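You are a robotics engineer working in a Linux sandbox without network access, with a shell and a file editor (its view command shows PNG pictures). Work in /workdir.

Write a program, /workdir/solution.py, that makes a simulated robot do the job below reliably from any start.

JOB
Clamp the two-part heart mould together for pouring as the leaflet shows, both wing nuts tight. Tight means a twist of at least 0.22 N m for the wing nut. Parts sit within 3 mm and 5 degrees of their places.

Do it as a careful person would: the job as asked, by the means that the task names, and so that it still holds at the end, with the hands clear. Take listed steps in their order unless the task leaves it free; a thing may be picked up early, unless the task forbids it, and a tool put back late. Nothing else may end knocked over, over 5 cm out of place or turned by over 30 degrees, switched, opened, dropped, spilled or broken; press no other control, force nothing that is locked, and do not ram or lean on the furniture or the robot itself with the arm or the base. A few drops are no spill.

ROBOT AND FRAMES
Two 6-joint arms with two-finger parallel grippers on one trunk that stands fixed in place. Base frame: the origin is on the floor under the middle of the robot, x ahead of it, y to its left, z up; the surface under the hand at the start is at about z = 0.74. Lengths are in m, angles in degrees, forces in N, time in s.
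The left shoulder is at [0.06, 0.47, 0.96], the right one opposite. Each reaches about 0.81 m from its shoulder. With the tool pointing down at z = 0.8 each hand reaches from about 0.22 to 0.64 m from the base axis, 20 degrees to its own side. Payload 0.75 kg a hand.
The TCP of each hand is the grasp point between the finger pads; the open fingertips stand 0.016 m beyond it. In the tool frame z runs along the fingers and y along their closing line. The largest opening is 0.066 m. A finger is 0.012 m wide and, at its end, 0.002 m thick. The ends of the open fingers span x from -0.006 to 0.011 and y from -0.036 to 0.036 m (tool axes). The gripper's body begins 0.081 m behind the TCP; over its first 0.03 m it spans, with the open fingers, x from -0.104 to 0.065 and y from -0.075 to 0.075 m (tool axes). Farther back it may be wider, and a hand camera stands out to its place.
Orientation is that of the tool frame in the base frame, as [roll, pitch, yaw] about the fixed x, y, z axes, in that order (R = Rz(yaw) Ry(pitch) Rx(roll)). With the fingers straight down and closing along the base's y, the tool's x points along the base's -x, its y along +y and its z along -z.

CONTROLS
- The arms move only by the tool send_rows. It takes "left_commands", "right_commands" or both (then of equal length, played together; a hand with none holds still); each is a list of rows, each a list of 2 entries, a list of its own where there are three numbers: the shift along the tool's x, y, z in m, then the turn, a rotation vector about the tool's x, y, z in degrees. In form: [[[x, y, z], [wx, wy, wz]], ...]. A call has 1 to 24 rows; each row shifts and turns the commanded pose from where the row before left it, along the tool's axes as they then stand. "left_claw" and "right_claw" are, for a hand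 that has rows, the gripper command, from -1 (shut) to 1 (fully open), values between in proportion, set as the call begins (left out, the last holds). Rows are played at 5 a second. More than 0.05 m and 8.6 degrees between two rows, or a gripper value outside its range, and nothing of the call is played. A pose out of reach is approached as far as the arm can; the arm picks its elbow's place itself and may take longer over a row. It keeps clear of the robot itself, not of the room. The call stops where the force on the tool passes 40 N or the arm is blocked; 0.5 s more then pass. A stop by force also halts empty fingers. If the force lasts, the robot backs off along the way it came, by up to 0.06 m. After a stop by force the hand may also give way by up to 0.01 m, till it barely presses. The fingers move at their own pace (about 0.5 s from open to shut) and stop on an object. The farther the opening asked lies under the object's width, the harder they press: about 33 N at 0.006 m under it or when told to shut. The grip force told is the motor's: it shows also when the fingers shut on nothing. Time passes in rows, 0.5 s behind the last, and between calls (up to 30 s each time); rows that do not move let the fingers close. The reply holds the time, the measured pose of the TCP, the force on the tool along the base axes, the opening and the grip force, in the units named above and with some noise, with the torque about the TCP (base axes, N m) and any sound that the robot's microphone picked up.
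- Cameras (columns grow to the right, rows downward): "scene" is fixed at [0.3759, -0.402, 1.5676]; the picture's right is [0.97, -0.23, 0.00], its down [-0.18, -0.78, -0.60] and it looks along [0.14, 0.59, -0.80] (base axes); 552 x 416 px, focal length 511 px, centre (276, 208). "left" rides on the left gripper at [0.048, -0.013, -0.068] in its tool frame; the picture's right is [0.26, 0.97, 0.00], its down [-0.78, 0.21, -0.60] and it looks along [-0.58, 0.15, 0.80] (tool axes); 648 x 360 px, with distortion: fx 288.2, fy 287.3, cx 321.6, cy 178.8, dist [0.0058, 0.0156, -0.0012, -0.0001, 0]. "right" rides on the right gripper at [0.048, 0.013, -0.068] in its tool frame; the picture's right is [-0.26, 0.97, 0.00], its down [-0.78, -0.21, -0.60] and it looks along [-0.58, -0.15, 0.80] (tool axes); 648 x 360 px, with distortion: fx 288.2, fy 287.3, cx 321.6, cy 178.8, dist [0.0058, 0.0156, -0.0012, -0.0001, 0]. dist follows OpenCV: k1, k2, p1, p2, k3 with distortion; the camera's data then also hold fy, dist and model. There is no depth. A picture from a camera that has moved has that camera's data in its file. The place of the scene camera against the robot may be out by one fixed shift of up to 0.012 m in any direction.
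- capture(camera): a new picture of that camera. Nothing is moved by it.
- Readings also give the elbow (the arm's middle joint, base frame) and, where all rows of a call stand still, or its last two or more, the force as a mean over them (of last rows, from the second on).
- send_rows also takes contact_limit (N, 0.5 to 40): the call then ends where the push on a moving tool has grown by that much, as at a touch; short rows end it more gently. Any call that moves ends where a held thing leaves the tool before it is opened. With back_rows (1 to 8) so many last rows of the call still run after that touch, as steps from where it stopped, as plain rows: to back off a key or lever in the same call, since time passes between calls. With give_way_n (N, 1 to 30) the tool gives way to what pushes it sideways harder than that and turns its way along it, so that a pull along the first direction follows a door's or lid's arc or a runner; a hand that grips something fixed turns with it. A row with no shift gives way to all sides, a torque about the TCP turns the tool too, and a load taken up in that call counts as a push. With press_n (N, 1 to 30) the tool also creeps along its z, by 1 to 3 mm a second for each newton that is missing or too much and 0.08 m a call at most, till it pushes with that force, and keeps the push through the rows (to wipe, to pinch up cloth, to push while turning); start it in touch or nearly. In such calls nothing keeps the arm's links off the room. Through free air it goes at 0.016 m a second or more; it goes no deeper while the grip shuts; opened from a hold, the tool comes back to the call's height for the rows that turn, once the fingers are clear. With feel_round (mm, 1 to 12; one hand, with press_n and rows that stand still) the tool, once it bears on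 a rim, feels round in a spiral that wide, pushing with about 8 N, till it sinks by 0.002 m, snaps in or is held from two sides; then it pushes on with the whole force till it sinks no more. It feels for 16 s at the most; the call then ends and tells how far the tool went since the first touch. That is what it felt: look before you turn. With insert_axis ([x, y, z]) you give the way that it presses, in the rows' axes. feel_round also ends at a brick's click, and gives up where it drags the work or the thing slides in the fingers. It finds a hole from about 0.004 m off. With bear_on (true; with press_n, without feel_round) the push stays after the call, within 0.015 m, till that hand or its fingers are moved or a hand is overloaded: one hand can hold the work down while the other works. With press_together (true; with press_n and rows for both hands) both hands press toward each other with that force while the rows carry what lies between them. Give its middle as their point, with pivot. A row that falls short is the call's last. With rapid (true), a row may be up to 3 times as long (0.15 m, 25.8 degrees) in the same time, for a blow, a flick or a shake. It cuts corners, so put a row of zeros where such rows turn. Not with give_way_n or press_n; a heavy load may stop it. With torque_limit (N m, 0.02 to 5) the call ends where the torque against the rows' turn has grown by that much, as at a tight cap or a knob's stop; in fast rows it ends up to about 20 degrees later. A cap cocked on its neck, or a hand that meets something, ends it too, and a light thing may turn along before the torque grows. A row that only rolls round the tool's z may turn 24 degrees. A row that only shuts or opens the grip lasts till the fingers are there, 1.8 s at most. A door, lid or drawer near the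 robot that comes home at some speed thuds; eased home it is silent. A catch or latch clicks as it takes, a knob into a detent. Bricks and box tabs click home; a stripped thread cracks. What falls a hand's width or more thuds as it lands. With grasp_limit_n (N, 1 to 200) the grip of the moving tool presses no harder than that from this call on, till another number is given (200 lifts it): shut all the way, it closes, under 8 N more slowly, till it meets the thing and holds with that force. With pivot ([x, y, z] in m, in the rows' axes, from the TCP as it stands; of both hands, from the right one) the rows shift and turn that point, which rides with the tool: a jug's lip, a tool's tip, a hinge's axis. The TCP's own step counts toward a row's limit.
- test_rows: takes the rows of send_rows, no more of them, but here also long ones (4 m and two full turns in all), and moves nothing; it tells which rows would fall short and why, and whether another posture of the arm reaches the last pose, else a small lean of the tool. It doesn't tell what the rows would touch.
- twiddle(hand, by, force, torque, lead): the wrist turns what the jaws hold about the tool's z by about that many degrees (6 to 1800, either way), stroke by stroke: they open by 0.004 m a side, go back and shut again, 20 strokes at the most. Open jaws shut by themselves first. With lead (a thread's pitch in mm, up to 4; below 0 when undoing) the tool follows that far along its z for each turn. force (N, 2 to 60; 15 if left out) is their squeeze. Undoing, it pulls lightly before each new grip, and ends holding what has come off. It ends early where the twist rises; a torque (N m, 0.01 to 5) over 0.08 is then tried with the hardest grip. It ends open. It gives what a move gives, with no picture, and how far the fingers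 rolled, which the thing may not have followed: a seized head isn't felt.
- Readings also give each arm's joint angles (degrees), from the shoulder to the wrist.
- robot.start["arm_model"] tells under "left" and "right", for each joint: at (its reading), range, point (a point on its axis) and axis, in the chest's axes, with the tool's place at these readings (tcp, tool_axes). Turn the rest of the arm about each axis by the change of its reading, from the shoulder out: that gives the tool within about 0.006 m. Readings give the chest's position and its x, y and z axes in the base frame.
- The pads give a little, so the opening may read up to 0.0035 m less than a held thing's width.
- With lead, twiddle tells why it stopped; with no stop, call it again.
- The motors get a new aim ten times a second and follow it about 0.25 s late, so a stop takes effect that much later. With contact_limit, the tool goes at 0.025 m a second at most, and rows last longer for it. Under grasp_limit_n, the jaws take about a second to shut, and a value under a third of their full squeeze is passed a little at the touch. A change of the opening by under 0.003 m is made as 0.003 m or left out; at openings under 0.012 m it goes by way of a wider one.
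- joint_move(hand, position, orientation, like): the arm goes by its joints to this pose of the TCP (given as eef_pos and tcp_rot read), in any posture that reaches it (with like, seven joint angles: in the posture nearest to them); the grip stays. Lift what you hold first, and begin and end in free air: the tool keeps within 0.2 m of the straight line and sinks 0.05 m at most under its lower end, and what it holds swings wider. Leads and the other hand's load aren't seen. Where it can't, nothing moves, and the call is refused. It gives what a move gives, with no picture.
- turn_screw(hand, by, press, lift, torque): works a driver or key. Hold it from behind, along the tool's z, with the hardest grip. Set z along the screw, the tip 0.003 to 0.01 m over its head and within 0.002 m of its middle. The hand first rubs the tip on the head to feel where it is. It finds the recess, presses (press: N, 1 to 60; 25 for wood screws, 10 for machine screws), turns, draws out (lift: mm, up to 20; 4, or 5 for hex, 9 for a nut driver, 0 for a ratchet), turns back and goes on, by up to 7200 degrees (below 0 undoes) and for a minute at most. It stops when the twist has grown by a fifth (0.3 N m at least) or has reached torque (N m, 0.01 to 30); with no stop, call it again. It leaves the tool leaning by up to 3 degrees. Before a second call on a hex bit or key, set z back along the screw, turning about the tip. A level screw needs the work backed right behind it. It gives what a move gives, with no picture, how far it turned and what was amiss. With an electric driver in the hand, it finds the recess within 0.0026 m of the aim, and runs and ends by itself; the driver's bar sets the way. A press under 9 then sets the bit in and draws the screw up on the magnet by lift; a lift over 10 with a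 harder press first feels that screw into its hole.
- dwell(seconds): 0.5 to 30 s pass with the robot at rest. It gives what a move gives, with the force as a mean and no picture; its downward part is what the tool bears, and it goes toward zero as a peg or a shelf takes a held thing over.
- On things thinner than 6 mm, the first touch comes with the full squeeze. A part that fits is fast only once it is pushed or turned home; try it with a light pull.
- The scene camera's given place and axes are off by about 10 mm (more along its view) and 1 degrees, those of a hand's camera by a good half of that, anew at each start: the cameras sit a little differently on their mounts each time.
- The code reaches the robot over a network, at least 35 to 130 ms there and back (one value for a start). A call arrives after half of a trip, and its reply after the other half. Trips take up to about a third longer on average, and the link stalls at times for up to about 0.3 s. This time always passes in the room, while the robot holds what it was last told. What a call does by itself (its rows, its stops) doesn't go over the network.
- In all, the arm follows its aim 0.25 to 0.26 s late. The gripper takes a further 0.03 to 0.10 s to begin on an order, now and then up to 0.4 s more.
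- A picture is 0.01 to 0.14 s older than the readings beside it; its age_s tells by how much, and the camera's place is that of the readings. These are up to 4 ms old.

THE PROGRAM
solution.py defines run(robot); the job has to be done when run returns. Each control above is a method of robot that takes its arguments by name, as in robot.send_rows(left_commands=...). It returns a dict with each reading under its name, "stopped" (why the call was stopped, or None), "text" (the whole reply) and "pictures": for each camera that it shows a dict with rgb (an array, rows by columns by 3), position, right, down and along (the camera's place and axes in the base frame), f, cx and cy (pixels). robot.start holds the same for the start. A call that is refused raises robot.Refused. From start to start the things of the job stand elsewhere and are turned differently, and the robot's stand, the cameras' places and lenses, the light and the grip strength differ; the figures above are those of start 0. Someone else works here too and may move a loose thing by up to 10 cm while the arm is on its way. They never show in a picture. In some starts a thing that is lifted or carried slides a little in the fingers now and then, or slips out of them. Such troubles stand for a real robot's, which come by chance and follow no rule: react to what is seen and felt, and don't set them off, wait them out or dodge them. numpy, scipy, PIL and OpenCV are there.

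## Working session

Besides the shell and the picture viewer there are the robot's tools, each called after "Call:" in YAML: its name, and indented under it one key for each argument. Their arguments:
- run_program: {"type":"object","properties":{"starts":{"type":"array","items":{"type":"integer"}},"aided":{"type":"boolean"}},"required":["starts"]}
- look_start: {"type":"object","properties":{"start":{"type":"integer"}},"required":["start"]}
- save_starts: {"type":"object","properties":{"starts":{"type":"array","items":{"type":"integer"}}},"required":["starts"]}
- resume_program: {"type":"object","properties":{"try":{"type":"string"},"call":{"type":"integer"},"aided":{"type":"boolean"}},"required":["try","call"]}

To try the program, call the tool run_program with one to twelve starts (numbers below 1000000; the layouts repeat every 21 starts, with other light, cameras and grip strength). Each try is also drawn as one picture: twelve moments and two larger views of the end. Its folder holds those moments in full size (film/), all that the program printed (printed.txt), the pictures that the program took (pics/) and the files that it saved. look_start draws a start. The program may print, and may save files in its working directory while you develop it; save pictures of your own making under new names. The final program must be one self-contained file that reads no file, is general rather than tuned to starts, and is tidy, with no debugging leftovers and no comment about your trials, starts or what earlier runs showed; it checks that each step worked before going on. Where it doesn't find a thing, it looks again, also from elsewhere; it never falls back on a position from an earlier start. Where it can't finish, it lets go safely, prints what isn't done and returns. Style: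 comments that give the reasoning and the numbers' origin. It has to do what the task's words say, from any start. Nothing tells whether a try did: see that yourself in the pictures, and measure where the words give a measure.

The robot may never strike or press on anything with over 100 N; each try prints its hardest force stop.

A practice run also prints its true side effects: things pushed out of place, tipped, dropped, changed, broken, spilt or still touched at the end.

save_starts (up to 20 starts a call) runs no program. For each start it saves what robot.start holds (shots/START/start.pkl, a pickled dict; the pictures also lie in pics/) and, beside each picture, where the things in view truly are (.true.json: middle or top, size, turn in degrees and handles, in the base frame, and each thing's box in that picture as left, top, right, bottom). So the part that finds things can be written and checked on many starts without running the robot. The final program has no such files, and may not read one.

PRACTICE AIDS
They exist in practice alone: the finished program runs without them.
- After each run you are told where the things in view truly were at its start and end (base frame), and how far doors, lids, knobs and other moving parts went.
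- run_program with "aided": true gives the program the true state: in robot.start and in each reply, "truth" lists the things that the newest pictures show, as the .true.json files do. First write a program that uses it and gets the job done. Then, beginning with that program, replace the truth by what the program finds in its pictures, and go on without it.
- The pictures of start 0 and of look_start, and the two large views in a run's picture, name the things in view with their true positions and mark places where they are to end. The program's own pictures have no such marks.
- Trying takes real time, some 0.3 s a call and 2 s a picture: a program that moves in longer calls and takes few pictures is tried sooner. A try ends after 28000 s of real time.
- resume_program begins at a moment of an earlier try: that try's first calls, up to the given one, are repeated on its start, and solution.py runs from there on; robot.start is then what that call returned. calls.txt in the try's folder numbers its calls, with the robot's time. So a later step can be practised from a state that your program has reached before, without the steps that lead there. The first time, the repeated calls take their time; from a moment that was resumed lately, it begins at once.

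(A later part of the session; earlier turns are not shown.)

```bash
cd /workdir; wc -l dev/src/*.py; cat dev/x_drop.py; cat dev/mk.py
```

```text
   129 dev/src/a_geom.py
   117 dev/src/b_models.py
   243 dev/src/c_vision.py
   495 dev/src/d_world.py
   332 dev/src/e_plan.py
   240 dev/src/f_arm.py
   541 dev/src/g_job.py
  2097 total

_travel = Arm.travel
def travel(arm, goal):
    name = arm.world.held(arm.hand)
    if name and name in DEV['plan']:
        mode = DEV['plan'].pop(name); goto = arm.goto; legs = []
        arm.goto = legs.append; _travel(arm, goal); del arm.goto
        pts = [arm.q] + legs; L = np.cumsum([0] + [np.linalg.norm((arm.world.tool_at(arm.hand, a) - arm.world.tool_at(arm.hand, b))[:3, 3]) for a, b in zip(pts, pts[1:])])
        s = mode * L[-1]
        for k in range(1, len(pts)):
            if L[k] <= s: arm.goto(pts[k])
            else:
                arm.goto(pts[k - 1] + (pts[k] - pts[k - 1]) * (s - L[k - 1]) / (L[k] - L[k - 1])); break
        note("DROP", name, round(mode, 2), arm.world.where(name)[:3, 3].round(3) * 1000)
        arm.roll(0, min(arm.width + 0.01, WIDEST)); arm.call("dwell", seconds=0.5); arm.roll(0, 0)
        raise Trouble("the held thing left the tool (test)")
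    _travel(arm, goal)
Arm.travel = travel
def MAIN(job):
    rng = np.random.default_rng(int(abs(job.arms['left'].q[0]) * 1e6))
    names = ["pink", "pin 1", "pin 2", "blue", "bar", "nut 1", "nut 2", "funnel"]; p = np.array([1, .7, .7, 1.5, 2, 1, 1, 1.5])
    DEV['plan'] = {str(n): rng.uniform(0.05, 1.0) for n in rng.choice(names, 3, False, p / p.sum())}; note("PLAN", DEV['plan'])
    try: job.assemble()
    except Unfinished as e: note('UNFINISHED', e); print('UNFINISHED', e)
    job.leave()
#!/usr/bin/env python3
# mk.py [stop=label] [resume=run:call] [extra=file]
import sys,glob,base64
o=dict(a.split('=',1) for a in sys.argv[1:])
src=''.join(open(f).read() for f in sorted(glob.glob('/workdir/dev/src/*.py')))
open('/workdir/dev/lib.py','w').write(src+'\ndef note(*a): pass\ndef checkpoint(*a): pass\n')
res=None
if 'resume' in o:
    run,call=o['resume'].split(':');res=base64.b64encode(open(glob.glob(f'/workdir/runs/{run}*')[0]+f'/cp_{call}.pkl','rb').read()).decode()
open('/workdir/solution.py','w').write(src+open('/workdir/dev/wrap.py').read()+(open(o['extra']).read() if 'extra' in o else '')+f"\nSTOP_AT={o.get('stop')!r}\nRESUME={res!r}\nMAXTR={o.get('tr',4)}\nMAXN={o.get('n',1400)}\n")
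```

```bash
cd /workdir/dev/src; cat g_job.py
```

```text
# ---------------------------------------------------------------- the job

ASTRIDE, CLEAR = 0.022, 0.052  # openings that pass round a nut's hub, and round its wings
IDLE = 43  # degrees that the fingers turn, from astride the wings, until their edges meet them
# The last joint trails its command by 7 degrees for each N m, which measures a twist better than the torque reading.
SNUG, TIGHT = 1.5, 3.0  # about 0.2 and 0.4 N m
# How often a part is lowered onto its seat, the fewest and most wriggles each time, and how high it may then read (mm):
# a seated part reads up to 3 mm high while the arm presses on it. Bar and funnel can stick a little short, too little
# to feel. But long wriggling wedges the funnel in, swings a pin round in the fingers, and lets a half drag the mould along.
FITTING = dict(pink=(7, 0, 4, 4.1), blue=(7, 0, 5, 4.2), bar=(4, 6, 14, 4.2), funnel=(4, 3, 5, 4.2), pin=(1, 0, 2, 3.3), nut=(4, 0, 14, 3.3))
# The leaflet's order: (what is done, the part, how far it is turned if it's a nut). The first nut waits just
# over the bar and both are made snug before either is tightened, so that the bar stays level.
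STEPS = [("lay the pink half in the fence", "pink", {}), ("set the first pin", "pin 1", {}), ("set the second pin", "pin 2", {}),
         ("lay the blue half on", "blue", {}), ("lay the bar on", "bar", {}),
         ("run the first nut down", "nut 1", dict(gap=0.6 * MM)), ("run the second nut down", "nut 2", dict(lag=SNUG)),
         ("tighten the first nut", "nut 1", dict(lag=TIGHT)), ("tighten the second nut", "nut 2", dict(lag=TIGHT)),
         ("set the funnel in", "funnel", {})]
DEAR = 30  # a route that costs more has the arm at the ends of its range
SIDE = dict(left=1, right=-1)
# x, y, z, yaw and pitch of the left hand for pictures of its half of the table. The right hand mirrors them.
SURVEY = [(0.26, 0.27, 1.0, -60, -10), (0.46, 0.26, 1.0, -60, -10), (0.36, 0.14, 1.0, 15, -10)]


class Unfinished(Exception):
    """The job can't be finished."""


class Job:
    def __init__(self, robot):
        self.world = World({h: shoulder_of(robot.start, h) for h in HANDS}, {h: mount_of(robot.start, h) for h in HANDS})
        self.arms = {hand: Arm(robot, self.world, hand) for hand in HANDS}
        self.parked, self.todo, self.route, self.surveyed = set(), list(STEPS), None, False

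    # ------------------------------------------------------------ looking

    def park(self, hand):
        if hand not in self.parked:
            self.arms[hand].travel(pointing_down(0.27, 0.43 * SIDE[hand], 1.02, 0))
            self.parked.add(hand)

    def use(self, hand):
        """One hand works at a time, while the other waits out of its way."""
        self.park(HANDS[hand == "left"])
        self.parked.discard(hand)
        return self.arms[hand]

    def viewpoint(self, place, distance, hands=HANDS, turned=0):
        """A hand and its pose for a picture of a place. `turned` picks another side to look from."""
        world, options = self.world, []
        relief, (yaw, slant) = Relief(world), rad(grid(np.arange(0, 360, 15), np.arange(18, 56, 9))).T
        for hand in hands:
            cameras = shift(*place) @ turn(2, yaw) @ turn(0, np.pi + slant) @ shift(z=-distance)
            tools = cameras @ inv(world.pose[hand + " camera"])
            cost = strain(world, hand, tools) + (lean(tools) / 40) ** 2 + ((deg(slant) - 25) / 20) ** 2
            cost += 2 * (turned > 0) * np.cos(yaw - 2.1 * turned) + 5 * (world.held(hand) is not None)
            cost[relief.gap_in_passing(tools, WIDEST, np.zeros((0, 3))) < 0.02] = np.inf
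            options.append((cost.min(), hand, tools[cost.argmin()]))
        cost, hand, tool = min(options, key=lambda option: option[0])
        return (hand, tool) if np.isfinite(cost) else None

    def look_from(self, hand, tool, survey=False):
        arm = self.use(hand)
        arm.travel(tool)
        if not self.world.held(hand):
            arm.grip(WIDEST)
        return arm.look(survey)

    def survey(self, needed):
        """Look the table over until these things are found: where one was last, from high up, then from close by.

        The first survey finds all parts and takes all the high views, to map what else stands about.
        """
        world = self.world

        def missing():
            return [name for name in (needed if self.surveyed else THINGS[:-1]) if not world.knows(name)]

        if self.surveyed and not missing():
            return
        views = [self.viewpoint([*T[:2, 3], TABLE + 0.02], 0.26, turned=turned)
                 for turned in range(3) for name, T in world.last.items() if name not in world.pose]
        views += [(hand, pointing_down(x, y * SIDE[hand], z, yaw * SIDE[hand], pitch))
                  for hand in HANDS[::-1] for x, y, z, yaw, pitch in SURVEY]
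        closer = (self.viewpoint([x, y, TABLE], 0.24, turned=turned)
                  for turned in (0, 1) for y in (-0.1, -0.28, 0.08, 0.26, -0.42, 0.42) for x in (0.62, 0.46, 0.3))
        for k, view in enumerate(itertools.chain(views, closer)):
            if k == len(views) + 18:
                world.doubted.clear()
            if not missing() and (self.surveyed or k >= len(views)):
                break
            if view:
                with contextlib.suppress(Refusal):
                    self.look_from(*view, survey=True)
            if k == len(views) - 1:
                world.chart()
        world.chart()
        if missing():
            raise Unfinished("can't find " + ", ".join(missing()))
        self.surveyed = True

    def confirm(self, name):
        """Look at a thing from up to three sides. Where none shows it, it counts as lost."""
        place = apply(self.world.where(name), shape_of(name).middle[None])[0]
        for turned in range(3):
            view = self.viewpoint(place, 0.15 + shape_of(name).radius, turned=turned)
            if view and name in self.look_from(*view):
                return
            if not self.world.knows(name):
                break
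        self.world.doubt(name)
        raise Trouble(f"{name} is not where it was")

    # ------------------------------------------------------------ picking and placing

    def place_of(self, name):
        host = SEATS[name].host
        if not self.world.knows(host):
            raise Trouble(f"{host} is not where it was")
        return self.world.where(host) @ SEATS[name].pose

    def placed(self, name):
        """Within 2.5 mm and 3 degrees of its place, which leaves a margin to the 3 mm and 5 degrees allowed.

        The blue half has less, since at 2.2 mm it makes the pins lean by 5 degrees.
        """
        if not self.world.knows(name) or self.world.parent[name] != SEATS[name].host:
            return False
        off = inv(SEATS[name].pose) @ self.world.pose[name]
        askew = off[2, 2] if kind_of(name) in ROUND + ("nut",) else min(off[2, 2], abs(off[0, 0]))
        if name in NUTS:  # the thread will right a loose nut, and holds one that is lower
            return off[2, 3] < -0.002 or np.linalg.norm(off[:2, 3]) < 0.002 and off[2, 3] < 0.0025 and askew > np.cos(rad(9))
        near = np.linalg.norm(off[:2, 3]) < (0.0017 if name == "blue" else 0.0025)
        return near and -0.0035 < off[2, 3] < 0.0015 and askew > np.cos(rad(3))

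    def approach(self, arm, route):
        """Bring the hand to 30 mm from its grasp, with two looks on the way. Gives the grasp's pose by those."""
        name = route.name
        planned = goal = route.pose() @ route.grasp
        arm.grip(route.opening)
        for back in (0.075, 0.03):
            arm.travel(goal @ shift(z=-back))
            if name not in arm.look():
                self.world.shunned.append((arm.hand, arm.q))
                raise Trouble(f"{name} does not show")
            goal = route.pose() @ route.grasp
            if np.linalg.norm(difference(goal, planned) * [1, 1, 1, 0.08, 0.08, 0.08]) > 0.018:
                raise Trouble(f"{name} has moved")
        return goal

    def drag(self, arm, route):
        goal = self.approach(arm, route)
        arm.advance(raised(goal, 0.007), PADS, DOWN, 0.012, 0.003)
        arm.align(goal, PADS, DOWN, 0.0015)
        arm.advance(raised(goal, -0.005), PADS, DOWN, 0.004, nudges=0)
        start = raised(goal, arm.miss(goal, PADS)[2] - 0.003)  # the soft joints turn these 3 mm into some 3 N
        for share in np.linspace(0.2, 1, 5):
            arm.goto(arm.joints(shift(*route.pull * share) @ start))
            note("  drag", arm.miss(shift(*route.pull * share) @ goal, PADS)[:3] / MM, arm.reply[arm.hand + "_contact_force"])  #D
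        arm.withdraw(-DOWN, [0.008, 0.04])
        self.world.put(route.name, None, route.end, 4 * SHOVED)
        arm.grip(WIDEST)
        arm.look()
        self.confirm(route.name)

    def take(self, arm, route):
        world, name = self.world, route.name
        world.pose[name] = world.pose[name] @ inv(route.pose()) @ route.best_turn(route.pose(), route.grasp)[0]
        goal = self.approach(arm, route)
        roll = untwist(inv(route.pose()) @ world.where(name))[5]
        if abs(roll) > rad(10) and not route.rough:
            # Level fingers would pass over the tip of a wing that has rolled down onto the table. So they follow
            # half of the nut's roll, and the lower one sets its corner on the table, 4 mm from that tip.
            arm.grip(0.047)
            goal = route.pose() @ shift(z=-3.5 * MM * (lean(route.grasp) < 90)) @ turn(2, roll / 2) @ route.grasp
            goal = raised(goal, TABLE - 0.75 * MM - apply(goal, finger_points(0.047))[:, 2].min())
            note("rolled", round(deg(roll)))  #D
        way, small = goal[:3, 2], route.kind in ("pin", "nut", "funnel")
        arm.advance(goal @ shift(z=-0.016), PADS, way, 0.02, 0.003)
        arm.align(goal, PADS, way, 0.0012 if small else 0.002)
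        arm.advance(goal, PADS, way, 0.006)
        arm.align(goal, PADS, way, 0.0009 if small else 0.002)
        arm.grip(0)
        low, high = route.grip.width
        note("width", arm.width)  #D
        route.taken = arm.tool, world.where(name)
        if low < arm.width < high:
            world.clamp(name, arm.hand)
        elif route.rough and 0.008 < arm.width < WIDEST - 0.001:
            world.attach(name, arm.hand)
            world.loosen(name, ASKEW)
        else:
            world.loosen(name, SHOVED)
            world.shunned.append((arm.hand, arm.q))
            self.let_go(arm, route.opening)
            raise Trouble(f"missed {name}")
        route.width = arm.width
        arm.withdraw(-DOWN, [0.003, 0.016, 0.04] if route.kind == "pin" else [0.004, 0.035])

    def let_go(self, arm, opening):
        arm.grip(opening)
        arm.withdraw(-arm.tool[:3, 2], [0.004, 0.025, 0.06])

    def inspect(self, arm, route):
        """A picture tells how the part sits in the fingers now, and where its place is."""
        shifted = abs(arm.width - route.width) > 0.0025
        if shifted:
            route.width, route.rough = arm.width, True
            self.world.loosen(route.name, 4 * ASKEW)
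        arm.look()
        if shifted:
            raise Trouble(f"{route.name} has shifted in the fingers")

    def set_down(self, arm, route, pose, rest):
        """Leave a part on the table, for a better grip or for the other hand."""
        world, name = self.world, route.name
        arm.travel(raised(pose @ inv(world.pose[name]), 0.035))
        self.inspect(arm, route)
        goal, point = pose @ inv(world.pose[name]), world.pose[name][:3, 3]
        arm.advance(raised(goal, 0.008), point, DOWN, 0.015, 0.003)
        arm.advance(goal, point, DOWN, 0.004, 0.001 if name in NUTS else 0.0005, nudges=name not in NUTS)  # a push would flip a nut out
        world.put(name, None, shift(*np.r_[arm.miss(goal, point)[:2], 0]) @ rest, SHOVED / 4)
        self.let_go(arm, route.opening)
        if name not in arm.look() and world.knows(name):  # it has come to rest in another way
            world.forget(name)

    def target(self, name, turned, aside=(0, 0)):
        """The tool's pose that seats a held part, turned in a way that fits, and the part's place in the tool's frame."""
        held = self.world.pose[name]
        return shift(*aside) @ self.place_of(name) @ turned @ inv(held), held[:3, 3]

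    def lower(self, arm, route, turned, aside):
        """One try at a seat. Gives how high over it the two ends of the part have stayed."""
        world, name, seat = self.world, route.name, SEATS[route.name]
        goal, point = self.target(name, turned, aside)
        arm.advance(raised(goal, seat.entry + 0.009), point, DOWN, 0.02, 0.003)
        self.inspect(arm, route)
        goal, point = self.target(name, turned, aside)
        arm.advance(raised(goal, seat.entry + (0.004 if seat.length else 0.003)), point, DOWN, 0.004, 0.0015)
        arm.align(goal, point, DOWN, 0.0007, seat.length)
        left = arm.settle(goal, point, seat.length, min(0.65 * seat.entry, 0.0033), *FITTING[route.kind][1:3])
        if name in NUTS and abs(arm.width - route.width) > 0.0025:  # its stud has twisted it round, and holds it now
            return np.zeros(2)
        if seat.length:
            world.loosen("base", DRAGGED)
        # A long part that lands on one end turns in the fingers, so the tool's height alone may deceive.
        self.inspect(arm, route)
        ends = apply(inv(self.place_of(name)) @ world.where(name), np.outer([-1, 1], [seat.length, 0, 0]))[:, 2]
        note("left", round(left / MM, 1), "proud", round(ends.max() / MM, 1), round(ends.min() / MM, 1))  #D
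        return ends

    def centre(self, arm, route, turned):
        """Ease the blue half or the funnel up and centre it, before it is let go.

        The pins lean by 6 degrees rather than centre that half, and the funnel takes it along.
        The funnel is lifted less, as its shoulder would come to rest on the bar from 3 mm on.
        """
        length, (lift, near) = SEATS[route.name].length, dict(blue=(2, 0.8), funnel=(0.7, 1.2))[route.name]
        height = arm.miss(*self.target(route.name, turned))[2] + lift * MM
        for _ in range(4):
            goal, point = self.target(route.name, turned)
            note("  centre", arm.miss(goal, point) / [MM, MM, MM, *rad([1, 1, 1])])  #D
            if np.linalg.norm(across(DOWN, length) @ arm.miss(goal, point)) < near * MM:
                break
            arm.steer(raised(goal, height), point)
            arm.align(goal, point, DOWN, 0.0005, length)
            self.inspect(arm, route)

    def insert(self, arm, route, pose):
        world, name, seat = self.world, route.name, SEATS[route.name]
        turned, (attempts, *_, highest) = inv(route.goals[0]) @ pose, FITTING[route.kind]
        # The funnel has to pass the bar's hole and then the blue half's, which may lie 2 mm apart.
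        aside = middle = (world.where("blue") - world.where("bar"))[:2, 3] / 3 if name == "funnel" else np.zeros(2)
        over = max(seat.entry, STUD_TOP * MM + TABLE - pose[2, 3] if seat.length else 0)
        arm.travel(raised(self.target(name, turned, aside)[0], over + 0.025))
        self.inspect(arm, route)
        for attempt in range(attempts):
            ends = self.lower(arm, route, turned, aside)
            if ends.max() < highest * MM:
                break
            arm.withdraw(-DOWN, [0.003, seat.entry + 0.016 - arm.miss(*self.target(name, turned))[2]])
            if name not in NUTS:  # a large part hides its place, so it is tried all round, on a widening spiral
                aside = middle + turn(2, 2.4 * attempt + route.tries)[:2, 0] * (1.2 + 0.2 * attempt if seat.length else 1) * MM
            if name == "pink" and np.ptp(ends) > 0.003:  # its high end has landed on the fence
                aside = aside + 0.0015 * np.sign(ends[0] - ends[1]) * world.where(name)[:2, 0]
        else:
            if name in PINS:
                world.loosen(name, SWUNG / 4)
            route.tries += seat.length > 0  # a slab is set down, to have a look at its place
            raise Trouble(f"{name} does not go in")
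        if name in ("blue", "funnel"):
            self.centre(arm, route, turned)
        # Counting a nut's turns tells its height better than pictures do, so they aren't let change it.
        unsure = spread([seat.play, seat.play, dict(bar=1.5, funnel=2, nut=0).get(route.kind, 0.2)], [0.4, 0.4, 12 if name in NUTS else 0.5])
        world.put(name, seat.host, seat.pose @ turned if name in NUTS else seat.pose, unsure)
        self.let_go(arm, route.opening)
        if name not in arm.look() or route.kind in ROUND or not self.placed(name):  # a round part's height only shows from a second side
            self.confirm(name)
        note("placed?", name, self.placed(name), untwist(inv(seat.pose) @ world.pose[name]) / [MM, MM, MM, *rad([1, 1, 1])])  #D

    def plan(self, name):
        """A route for a part. Where no grasp gets at it, a neighbour is put aside, or else the part is dragged."""
        world = self.world
        route, outline = Route(world, name, self.place_of(name)), apply(world.where(name), bulk(kind_of(name)))
        for other in SEATS if np.isinf(route.cost) else ():
            if other != name and world.knows(other) and world.parent[other] is None:
                apart = np.linalg.norm((apply(world.where(other), bulk(kind_of(other)))[:, None] - outline)[..., :2], axis=2).min()
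                if apart < 0.022 and (aside := Route(world, other, world.where(other))).cost < DEAR:
                    return aside
        # A rough grasp swings a slab round, which could take its far end under the platform.
        cramped = route.rough and route.kind in HOOKS and outline[:, 0].min() < PLATFORM + 0.02
        if cramped or route.cost > DEAR and (route.kind in HOOKS or world.parent[name] is None):
            route.plan_drag()
        return route

    def pick(self, name):
        self.route = route = self.plan(name)
        name = self.world.watched = route.name
        note("route", name, route.hand, round(route.cost, 1), route.rough, (route.grasp[:3, 3] / MM).round(), lean(route.grasp).round())  #D
        if not np.isfinite(route.cost):
            self.world.doubt(name)
            raise Trouble(f"{name} is out of reach")
        arm = self.use(route.hand)
        if name not in PINS + NUTS and route.direct:
            # A large part in the hand hides its place, so the empty hand looks at it first, from the posture it will have there.
            arm.travel(raised(route.best_turn(route.goals, route.grasp)[0] @ route.grasp, 0.085))
            arm.look()
        if route.pull is None:
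            self.take(arm, route)
            self.inspect(arm, route)
        else:
            self.drag(arm, route)

    def carrying(self):
        return self.route is not None and self.world.held(self.route.hand) is not None

    def put(self, aside=False):
        """Take the part in the hand to its seat, or a step on the way there. After two failures it gets a new grip."""
        route, arm = self.route, self.use(self.route.hand)
        self.world.watched = route.name
        if route.tries and self.world.knows(SEATS[route.name].host):
            route.lead_to(self.place_of(route.name))
        route.tries += 1
        pose, rest = route.destination(aside or route.tries > 2)
        note("destination", pose[:3, 3].round(3), rest is None)  #D
        if rest is None:
            self.insert(arm, route, pose)
        else:
            self.set_down(arm, route, pose, rest)

    # ------------------------------------------------------------ turning the nuts

    def station(self, name):
        """The hand that turns a nut, and its pose on the base for a seated nut, with the last joint at zero.

        That joint's axis runs through the middle of the wings, and the fingertips stay 7 mm over
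        the bar, or more where the hand has to lean for the reach.
        """
        world, options = self.world, []
        side, slant = rad(grid(np.arange(0, 360, 15), np.arange(0, 21, 2))).T
        tools = self.place_of(name) @ shift(z=10 * MM) @ turn(2, side) @ turn(1, np.pi - slant) @ shift(z=-(6 + 12 * np.sin(slant)) * MM)
        for hand in HANDS:
            unrolled = tools @ turn(2, -world.joints_for(hand, tools)[0][:, 5])
            cost = strain(world, hand, unrolled) + (deg(slant) / 8) ** 2 + 0.5 * (hand in self.parked)
            options.append((cost.min(), hand, inv(world.where("base")) @ unrolled[cost.argmin()]))
        cost, hand, station = min(options, key=lambda option: option[0])
        note("station", name, hand, round(cost, 1), lean(station).round())  #D
        if not np.isfinite(cost):
            raise Unfinished(f"{name} can't be reached on its stud")
        return hand, station

    def screw(self, name, gap=-np.inf, lag=SNUG):
        """Run a nut down until it is `gap` over the bar or resists with that `lag` of the last joint.

        The fingers don't grip it, as the hand can't keep to its axis: astride the hub, they push
        the wings round with their edges, half a turn at a stroke.
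        """
        world, (hand, station) = self.world, self.station(name)
        arm, mould = self.use(hand), world.where("base")[:2, 3]

        def astride(least=-165):
            """The nut's height over the bar, and the last joint's angle and the hand's pose astride its wings."""
            height, wings = world.pose[name][2, 3] - BAR_TOP, (inv(station) @ world.pose[name])[:2, 0]
            start = (deg(np.arctan2(wings[1], wings[0])) - least) % 180 + least
            return height, start, world.where("base") @ raised(station, 0.7 * height) @ turn(2, rad(start))

        def look():
            shown = name in arm.look()
            if not self.placed(name) or np.linalg.norm(world.where("base")[:2, 3] - mould) > 0.012:
                raise Trouble(f"{name} has moved")
            return shown

        arm.grip(CLEAR)
        arm.travel(astride()[2] @ shift(z=-0.04))
        if not look():
            raise Trouble(f"{name} does not show")
        goal = astride()[2]
        arm.advance(goal, np.zeros(3), goal[:3, 2], 0.012, 0.002)
        # While the hand rolls, the other joints creep to the middle of their friction bands. The trim learns where that is.
        trim, rolled, unseen = rad([0, 0.12, 0.1, 0, 0, 0]), False, 0
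        for _ in range(40):
            q = arm.joints(astride()[2])
            if not rolled:
                arm.goto(q)
            command = q + arm.band(q)[0] + trim
            arm.aim(command)
            trim[:5] = np.clip(trim + 0.3 * rolled * (q - arm.q), -rad(0.6), rad(0.6))[:5]
            unseen = 0 if look() else unseen + 1
            height, start, goal = astride(deg(arm.q[5]) - 90)
            miss = arm.miss(goal, np.zeros(3))
            astray = max(np.linalg.norm(miss[:3]) / 0.003, np.linalg.norm(miss[3:]) / rad(20))
            note("stroke", round(start), "gap", round(height / MM, 2), miss[:3] / MM, round(astray, 1), unseen)  #D
            if unseen > 3 or astray > 2 and not rolled:
                raise Trouble(f"the fingers aren't astride {name}")
            if astray > 1 and rolled:
                rolled = False
                continue
            way = min((height - gap) / PITCH * 360, 180, 165 - IDLE - start)
            if way < 40:
                break
            resists, rolled = self.stroke(arm, command, start + IDLE, start + IDLE + way, lag, height < 0.0015), True
            turned = max(deg(arm.q[5]) - start - IDLE, 0)
            world.pose[name] = raised(world.pose[name], -min(PITCH * turned / 360, height + 0.3 * MM)) @ turn(2, -rad(turned))
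            world.loosen(name, SPUN / 16)
            if not np.allclose(arm.command[:5], command[:5]) or resists:  # a stop has cleared the command
                arm.aim(np.r_[command[:5], arm.q[5] - rad(10)])
            if resists and height < 0.003:
                world.loosen("base", 4 * DRAGGED)
                break
            if resists:
                raise Trouble(f"{name} binds on its way down")
            arm.grip(CLEAR)
        else:
            raise Trouble(f"{name} does not go down")
        self.let_go(arm, CLEAR)

    def stroke(self, arm, command, touch, end, lag, slowly):
        """One push of the wings, between two angles of the last joint. Gives whether they came to resist with that lag."""
        # A stop acts 0.25 s late and the twist grows by 0.014 N m a degree, so a nut near its seat is turned slowly.
        ends = [touch - 15, *np.arange(touch + 85, end, 100), end] if slowly else [end]
        for k, angle in enumerate(ends):
            ran = arm.roll(angle - deg(arm.command[5]), ASTRIDE, 5 if k else 23, torque_limit=0.2)
            note("  rolled", ran, deg(arm.q[5]).round(1), deg(arm.command[5] - arm.q[5]).round(1), arm.width, arm.reply[arm.hand + "_ft_torque"])  #D
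            if not ran:
                break
        if ran or "left the tool" in arm.reply["stopped"]:  # that stop comes from a wing sliding off a finger
            return False
        angle, trails = deg(arm.q[5]), [0]
        for _ in range(50):
            if angle > 164 or np.less(trails, 1.1).sum() > 4:
                break
            if arm.aim(np.r_[command[:5], rad(angle + 5)]):
                angle += 5
                trails.append(angle - deg(arm.q[5]))
                note("  step", round(angle), round(trails[-1], 1), arm.width, arm.reply[arm.hand + "_ft_torque"])  #D
            # The nut sticks and slips, so the last two steps count together.
            if np.mean(trails[-2:]) > lag or trails[-1] > 1.5 * lag:
                return True
        return False

    # ------------------------------------------------------------ the steps

    def due(self, name):
        """The part to work on for a step: an earlier one that has come out, if nothing covers it yet."""
        top = max([seat.layer for other, seat in SEATS.items() if self.world.parent.get(other) == seat.host], default=0)
        return next(other for other, seat in SEATS.items() if other == name or seat.layer >= top and not self.placed(other))

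    def recover(self, name):
        """Get the working hand clear, and find out where the part and the mould are now."""
        for hand in set(HANDS) - self.parked:
            arm = self.arms[hand]
            if self.world.held(hand):
                arm.withdraw(-DOWN, [0.004, 0.03])
            else:  # the fingers may still pinch what has slipped out of them
                self.let_go(arm, max(arm.width, 0.024))
        if self.world.on_stud(name):  # the count of its turns may be out
            self.world.loosen(name, spread([0, 0, 1.5], 0))
        for thing in (name, self.world.stack()[-1]):
            if self.world.knows(thing) and not self.carrying():
                self.confirm(thing)

    def step(self, name, **turning):
        """Fit a part, and turn it if it's a nut. After any trouble, look again and go on from what shows."""
        part, shaken, troubles = name, False, 0
        for _ in range(18):
            try:
                if shaken:
                    self.recover(part)
                self.survey(["base"])
                part = self.world.watched = self.due(name)
                self.survey([SEATS[part].host, part])
                if self.placed(part) and not self.carrying():
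                    return turning and self.screw(name, **turning)
                if not self.carrying():
                    self.pick(part)
                if self.carrying():
                    self.put(aside=self.route.name != part)
                shaken = False
            except Trouble as trouble:
                note("TROUBLE", trouble)  #D
                shaken, troubles = True, troubles + 1
                if troubles % 4 == 0 and self.world.knows(part) and self.world.parent[part] is None:
                    self.world.forget(part)  # it may lie in another way that looks much the same, so it is sought afresh
        raise Unfinished(f"{name} can't be fitted")

    def assemble(self):
        while self.todo:
            label, name, turning = self.todo[0]
            checkpoint(self, label)  #D
            self.step(name, **turning)
            del self.todo[0]

    def leave(self):
        """Set down what a hand still holds, and take both hands clear of the work."""
        for attempt in range(6):
            try:
                if self.carrying() and attempt < 3:
                    self.put(aside=True)
                elif self.carrying():  # no free spot is within reach, so it goes straight down onto what is there
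                    arm, name = self.arms[self.route.hand], self.route.name
                    with contextlib.suppress(Trouble):
                        arm.advance(raised(arm.tool, TABLE - arm.tool[2, 3]), PADS, DOWN, 0.004, nudges=0)
                    self.world.doubt(name)
                    self.let_go(arm, WIDEST)
                for hand in HANDS:
                    self.park(hand)
                return
            except Trouble as trouble:
                print(f"While clearing the hands: {trouble}.")


def run(robot):
    job = Job(robot)
    try:
        job.assemble()
        print("The mould is clamped, both nuts are tight and the funnel is in.")
    except Unfinished as reason:
        print(f"Stopped: {reason}. Not done: {', '.join(label for label, *_ in job.todo)}.")
    finally:
        job.leave()
```

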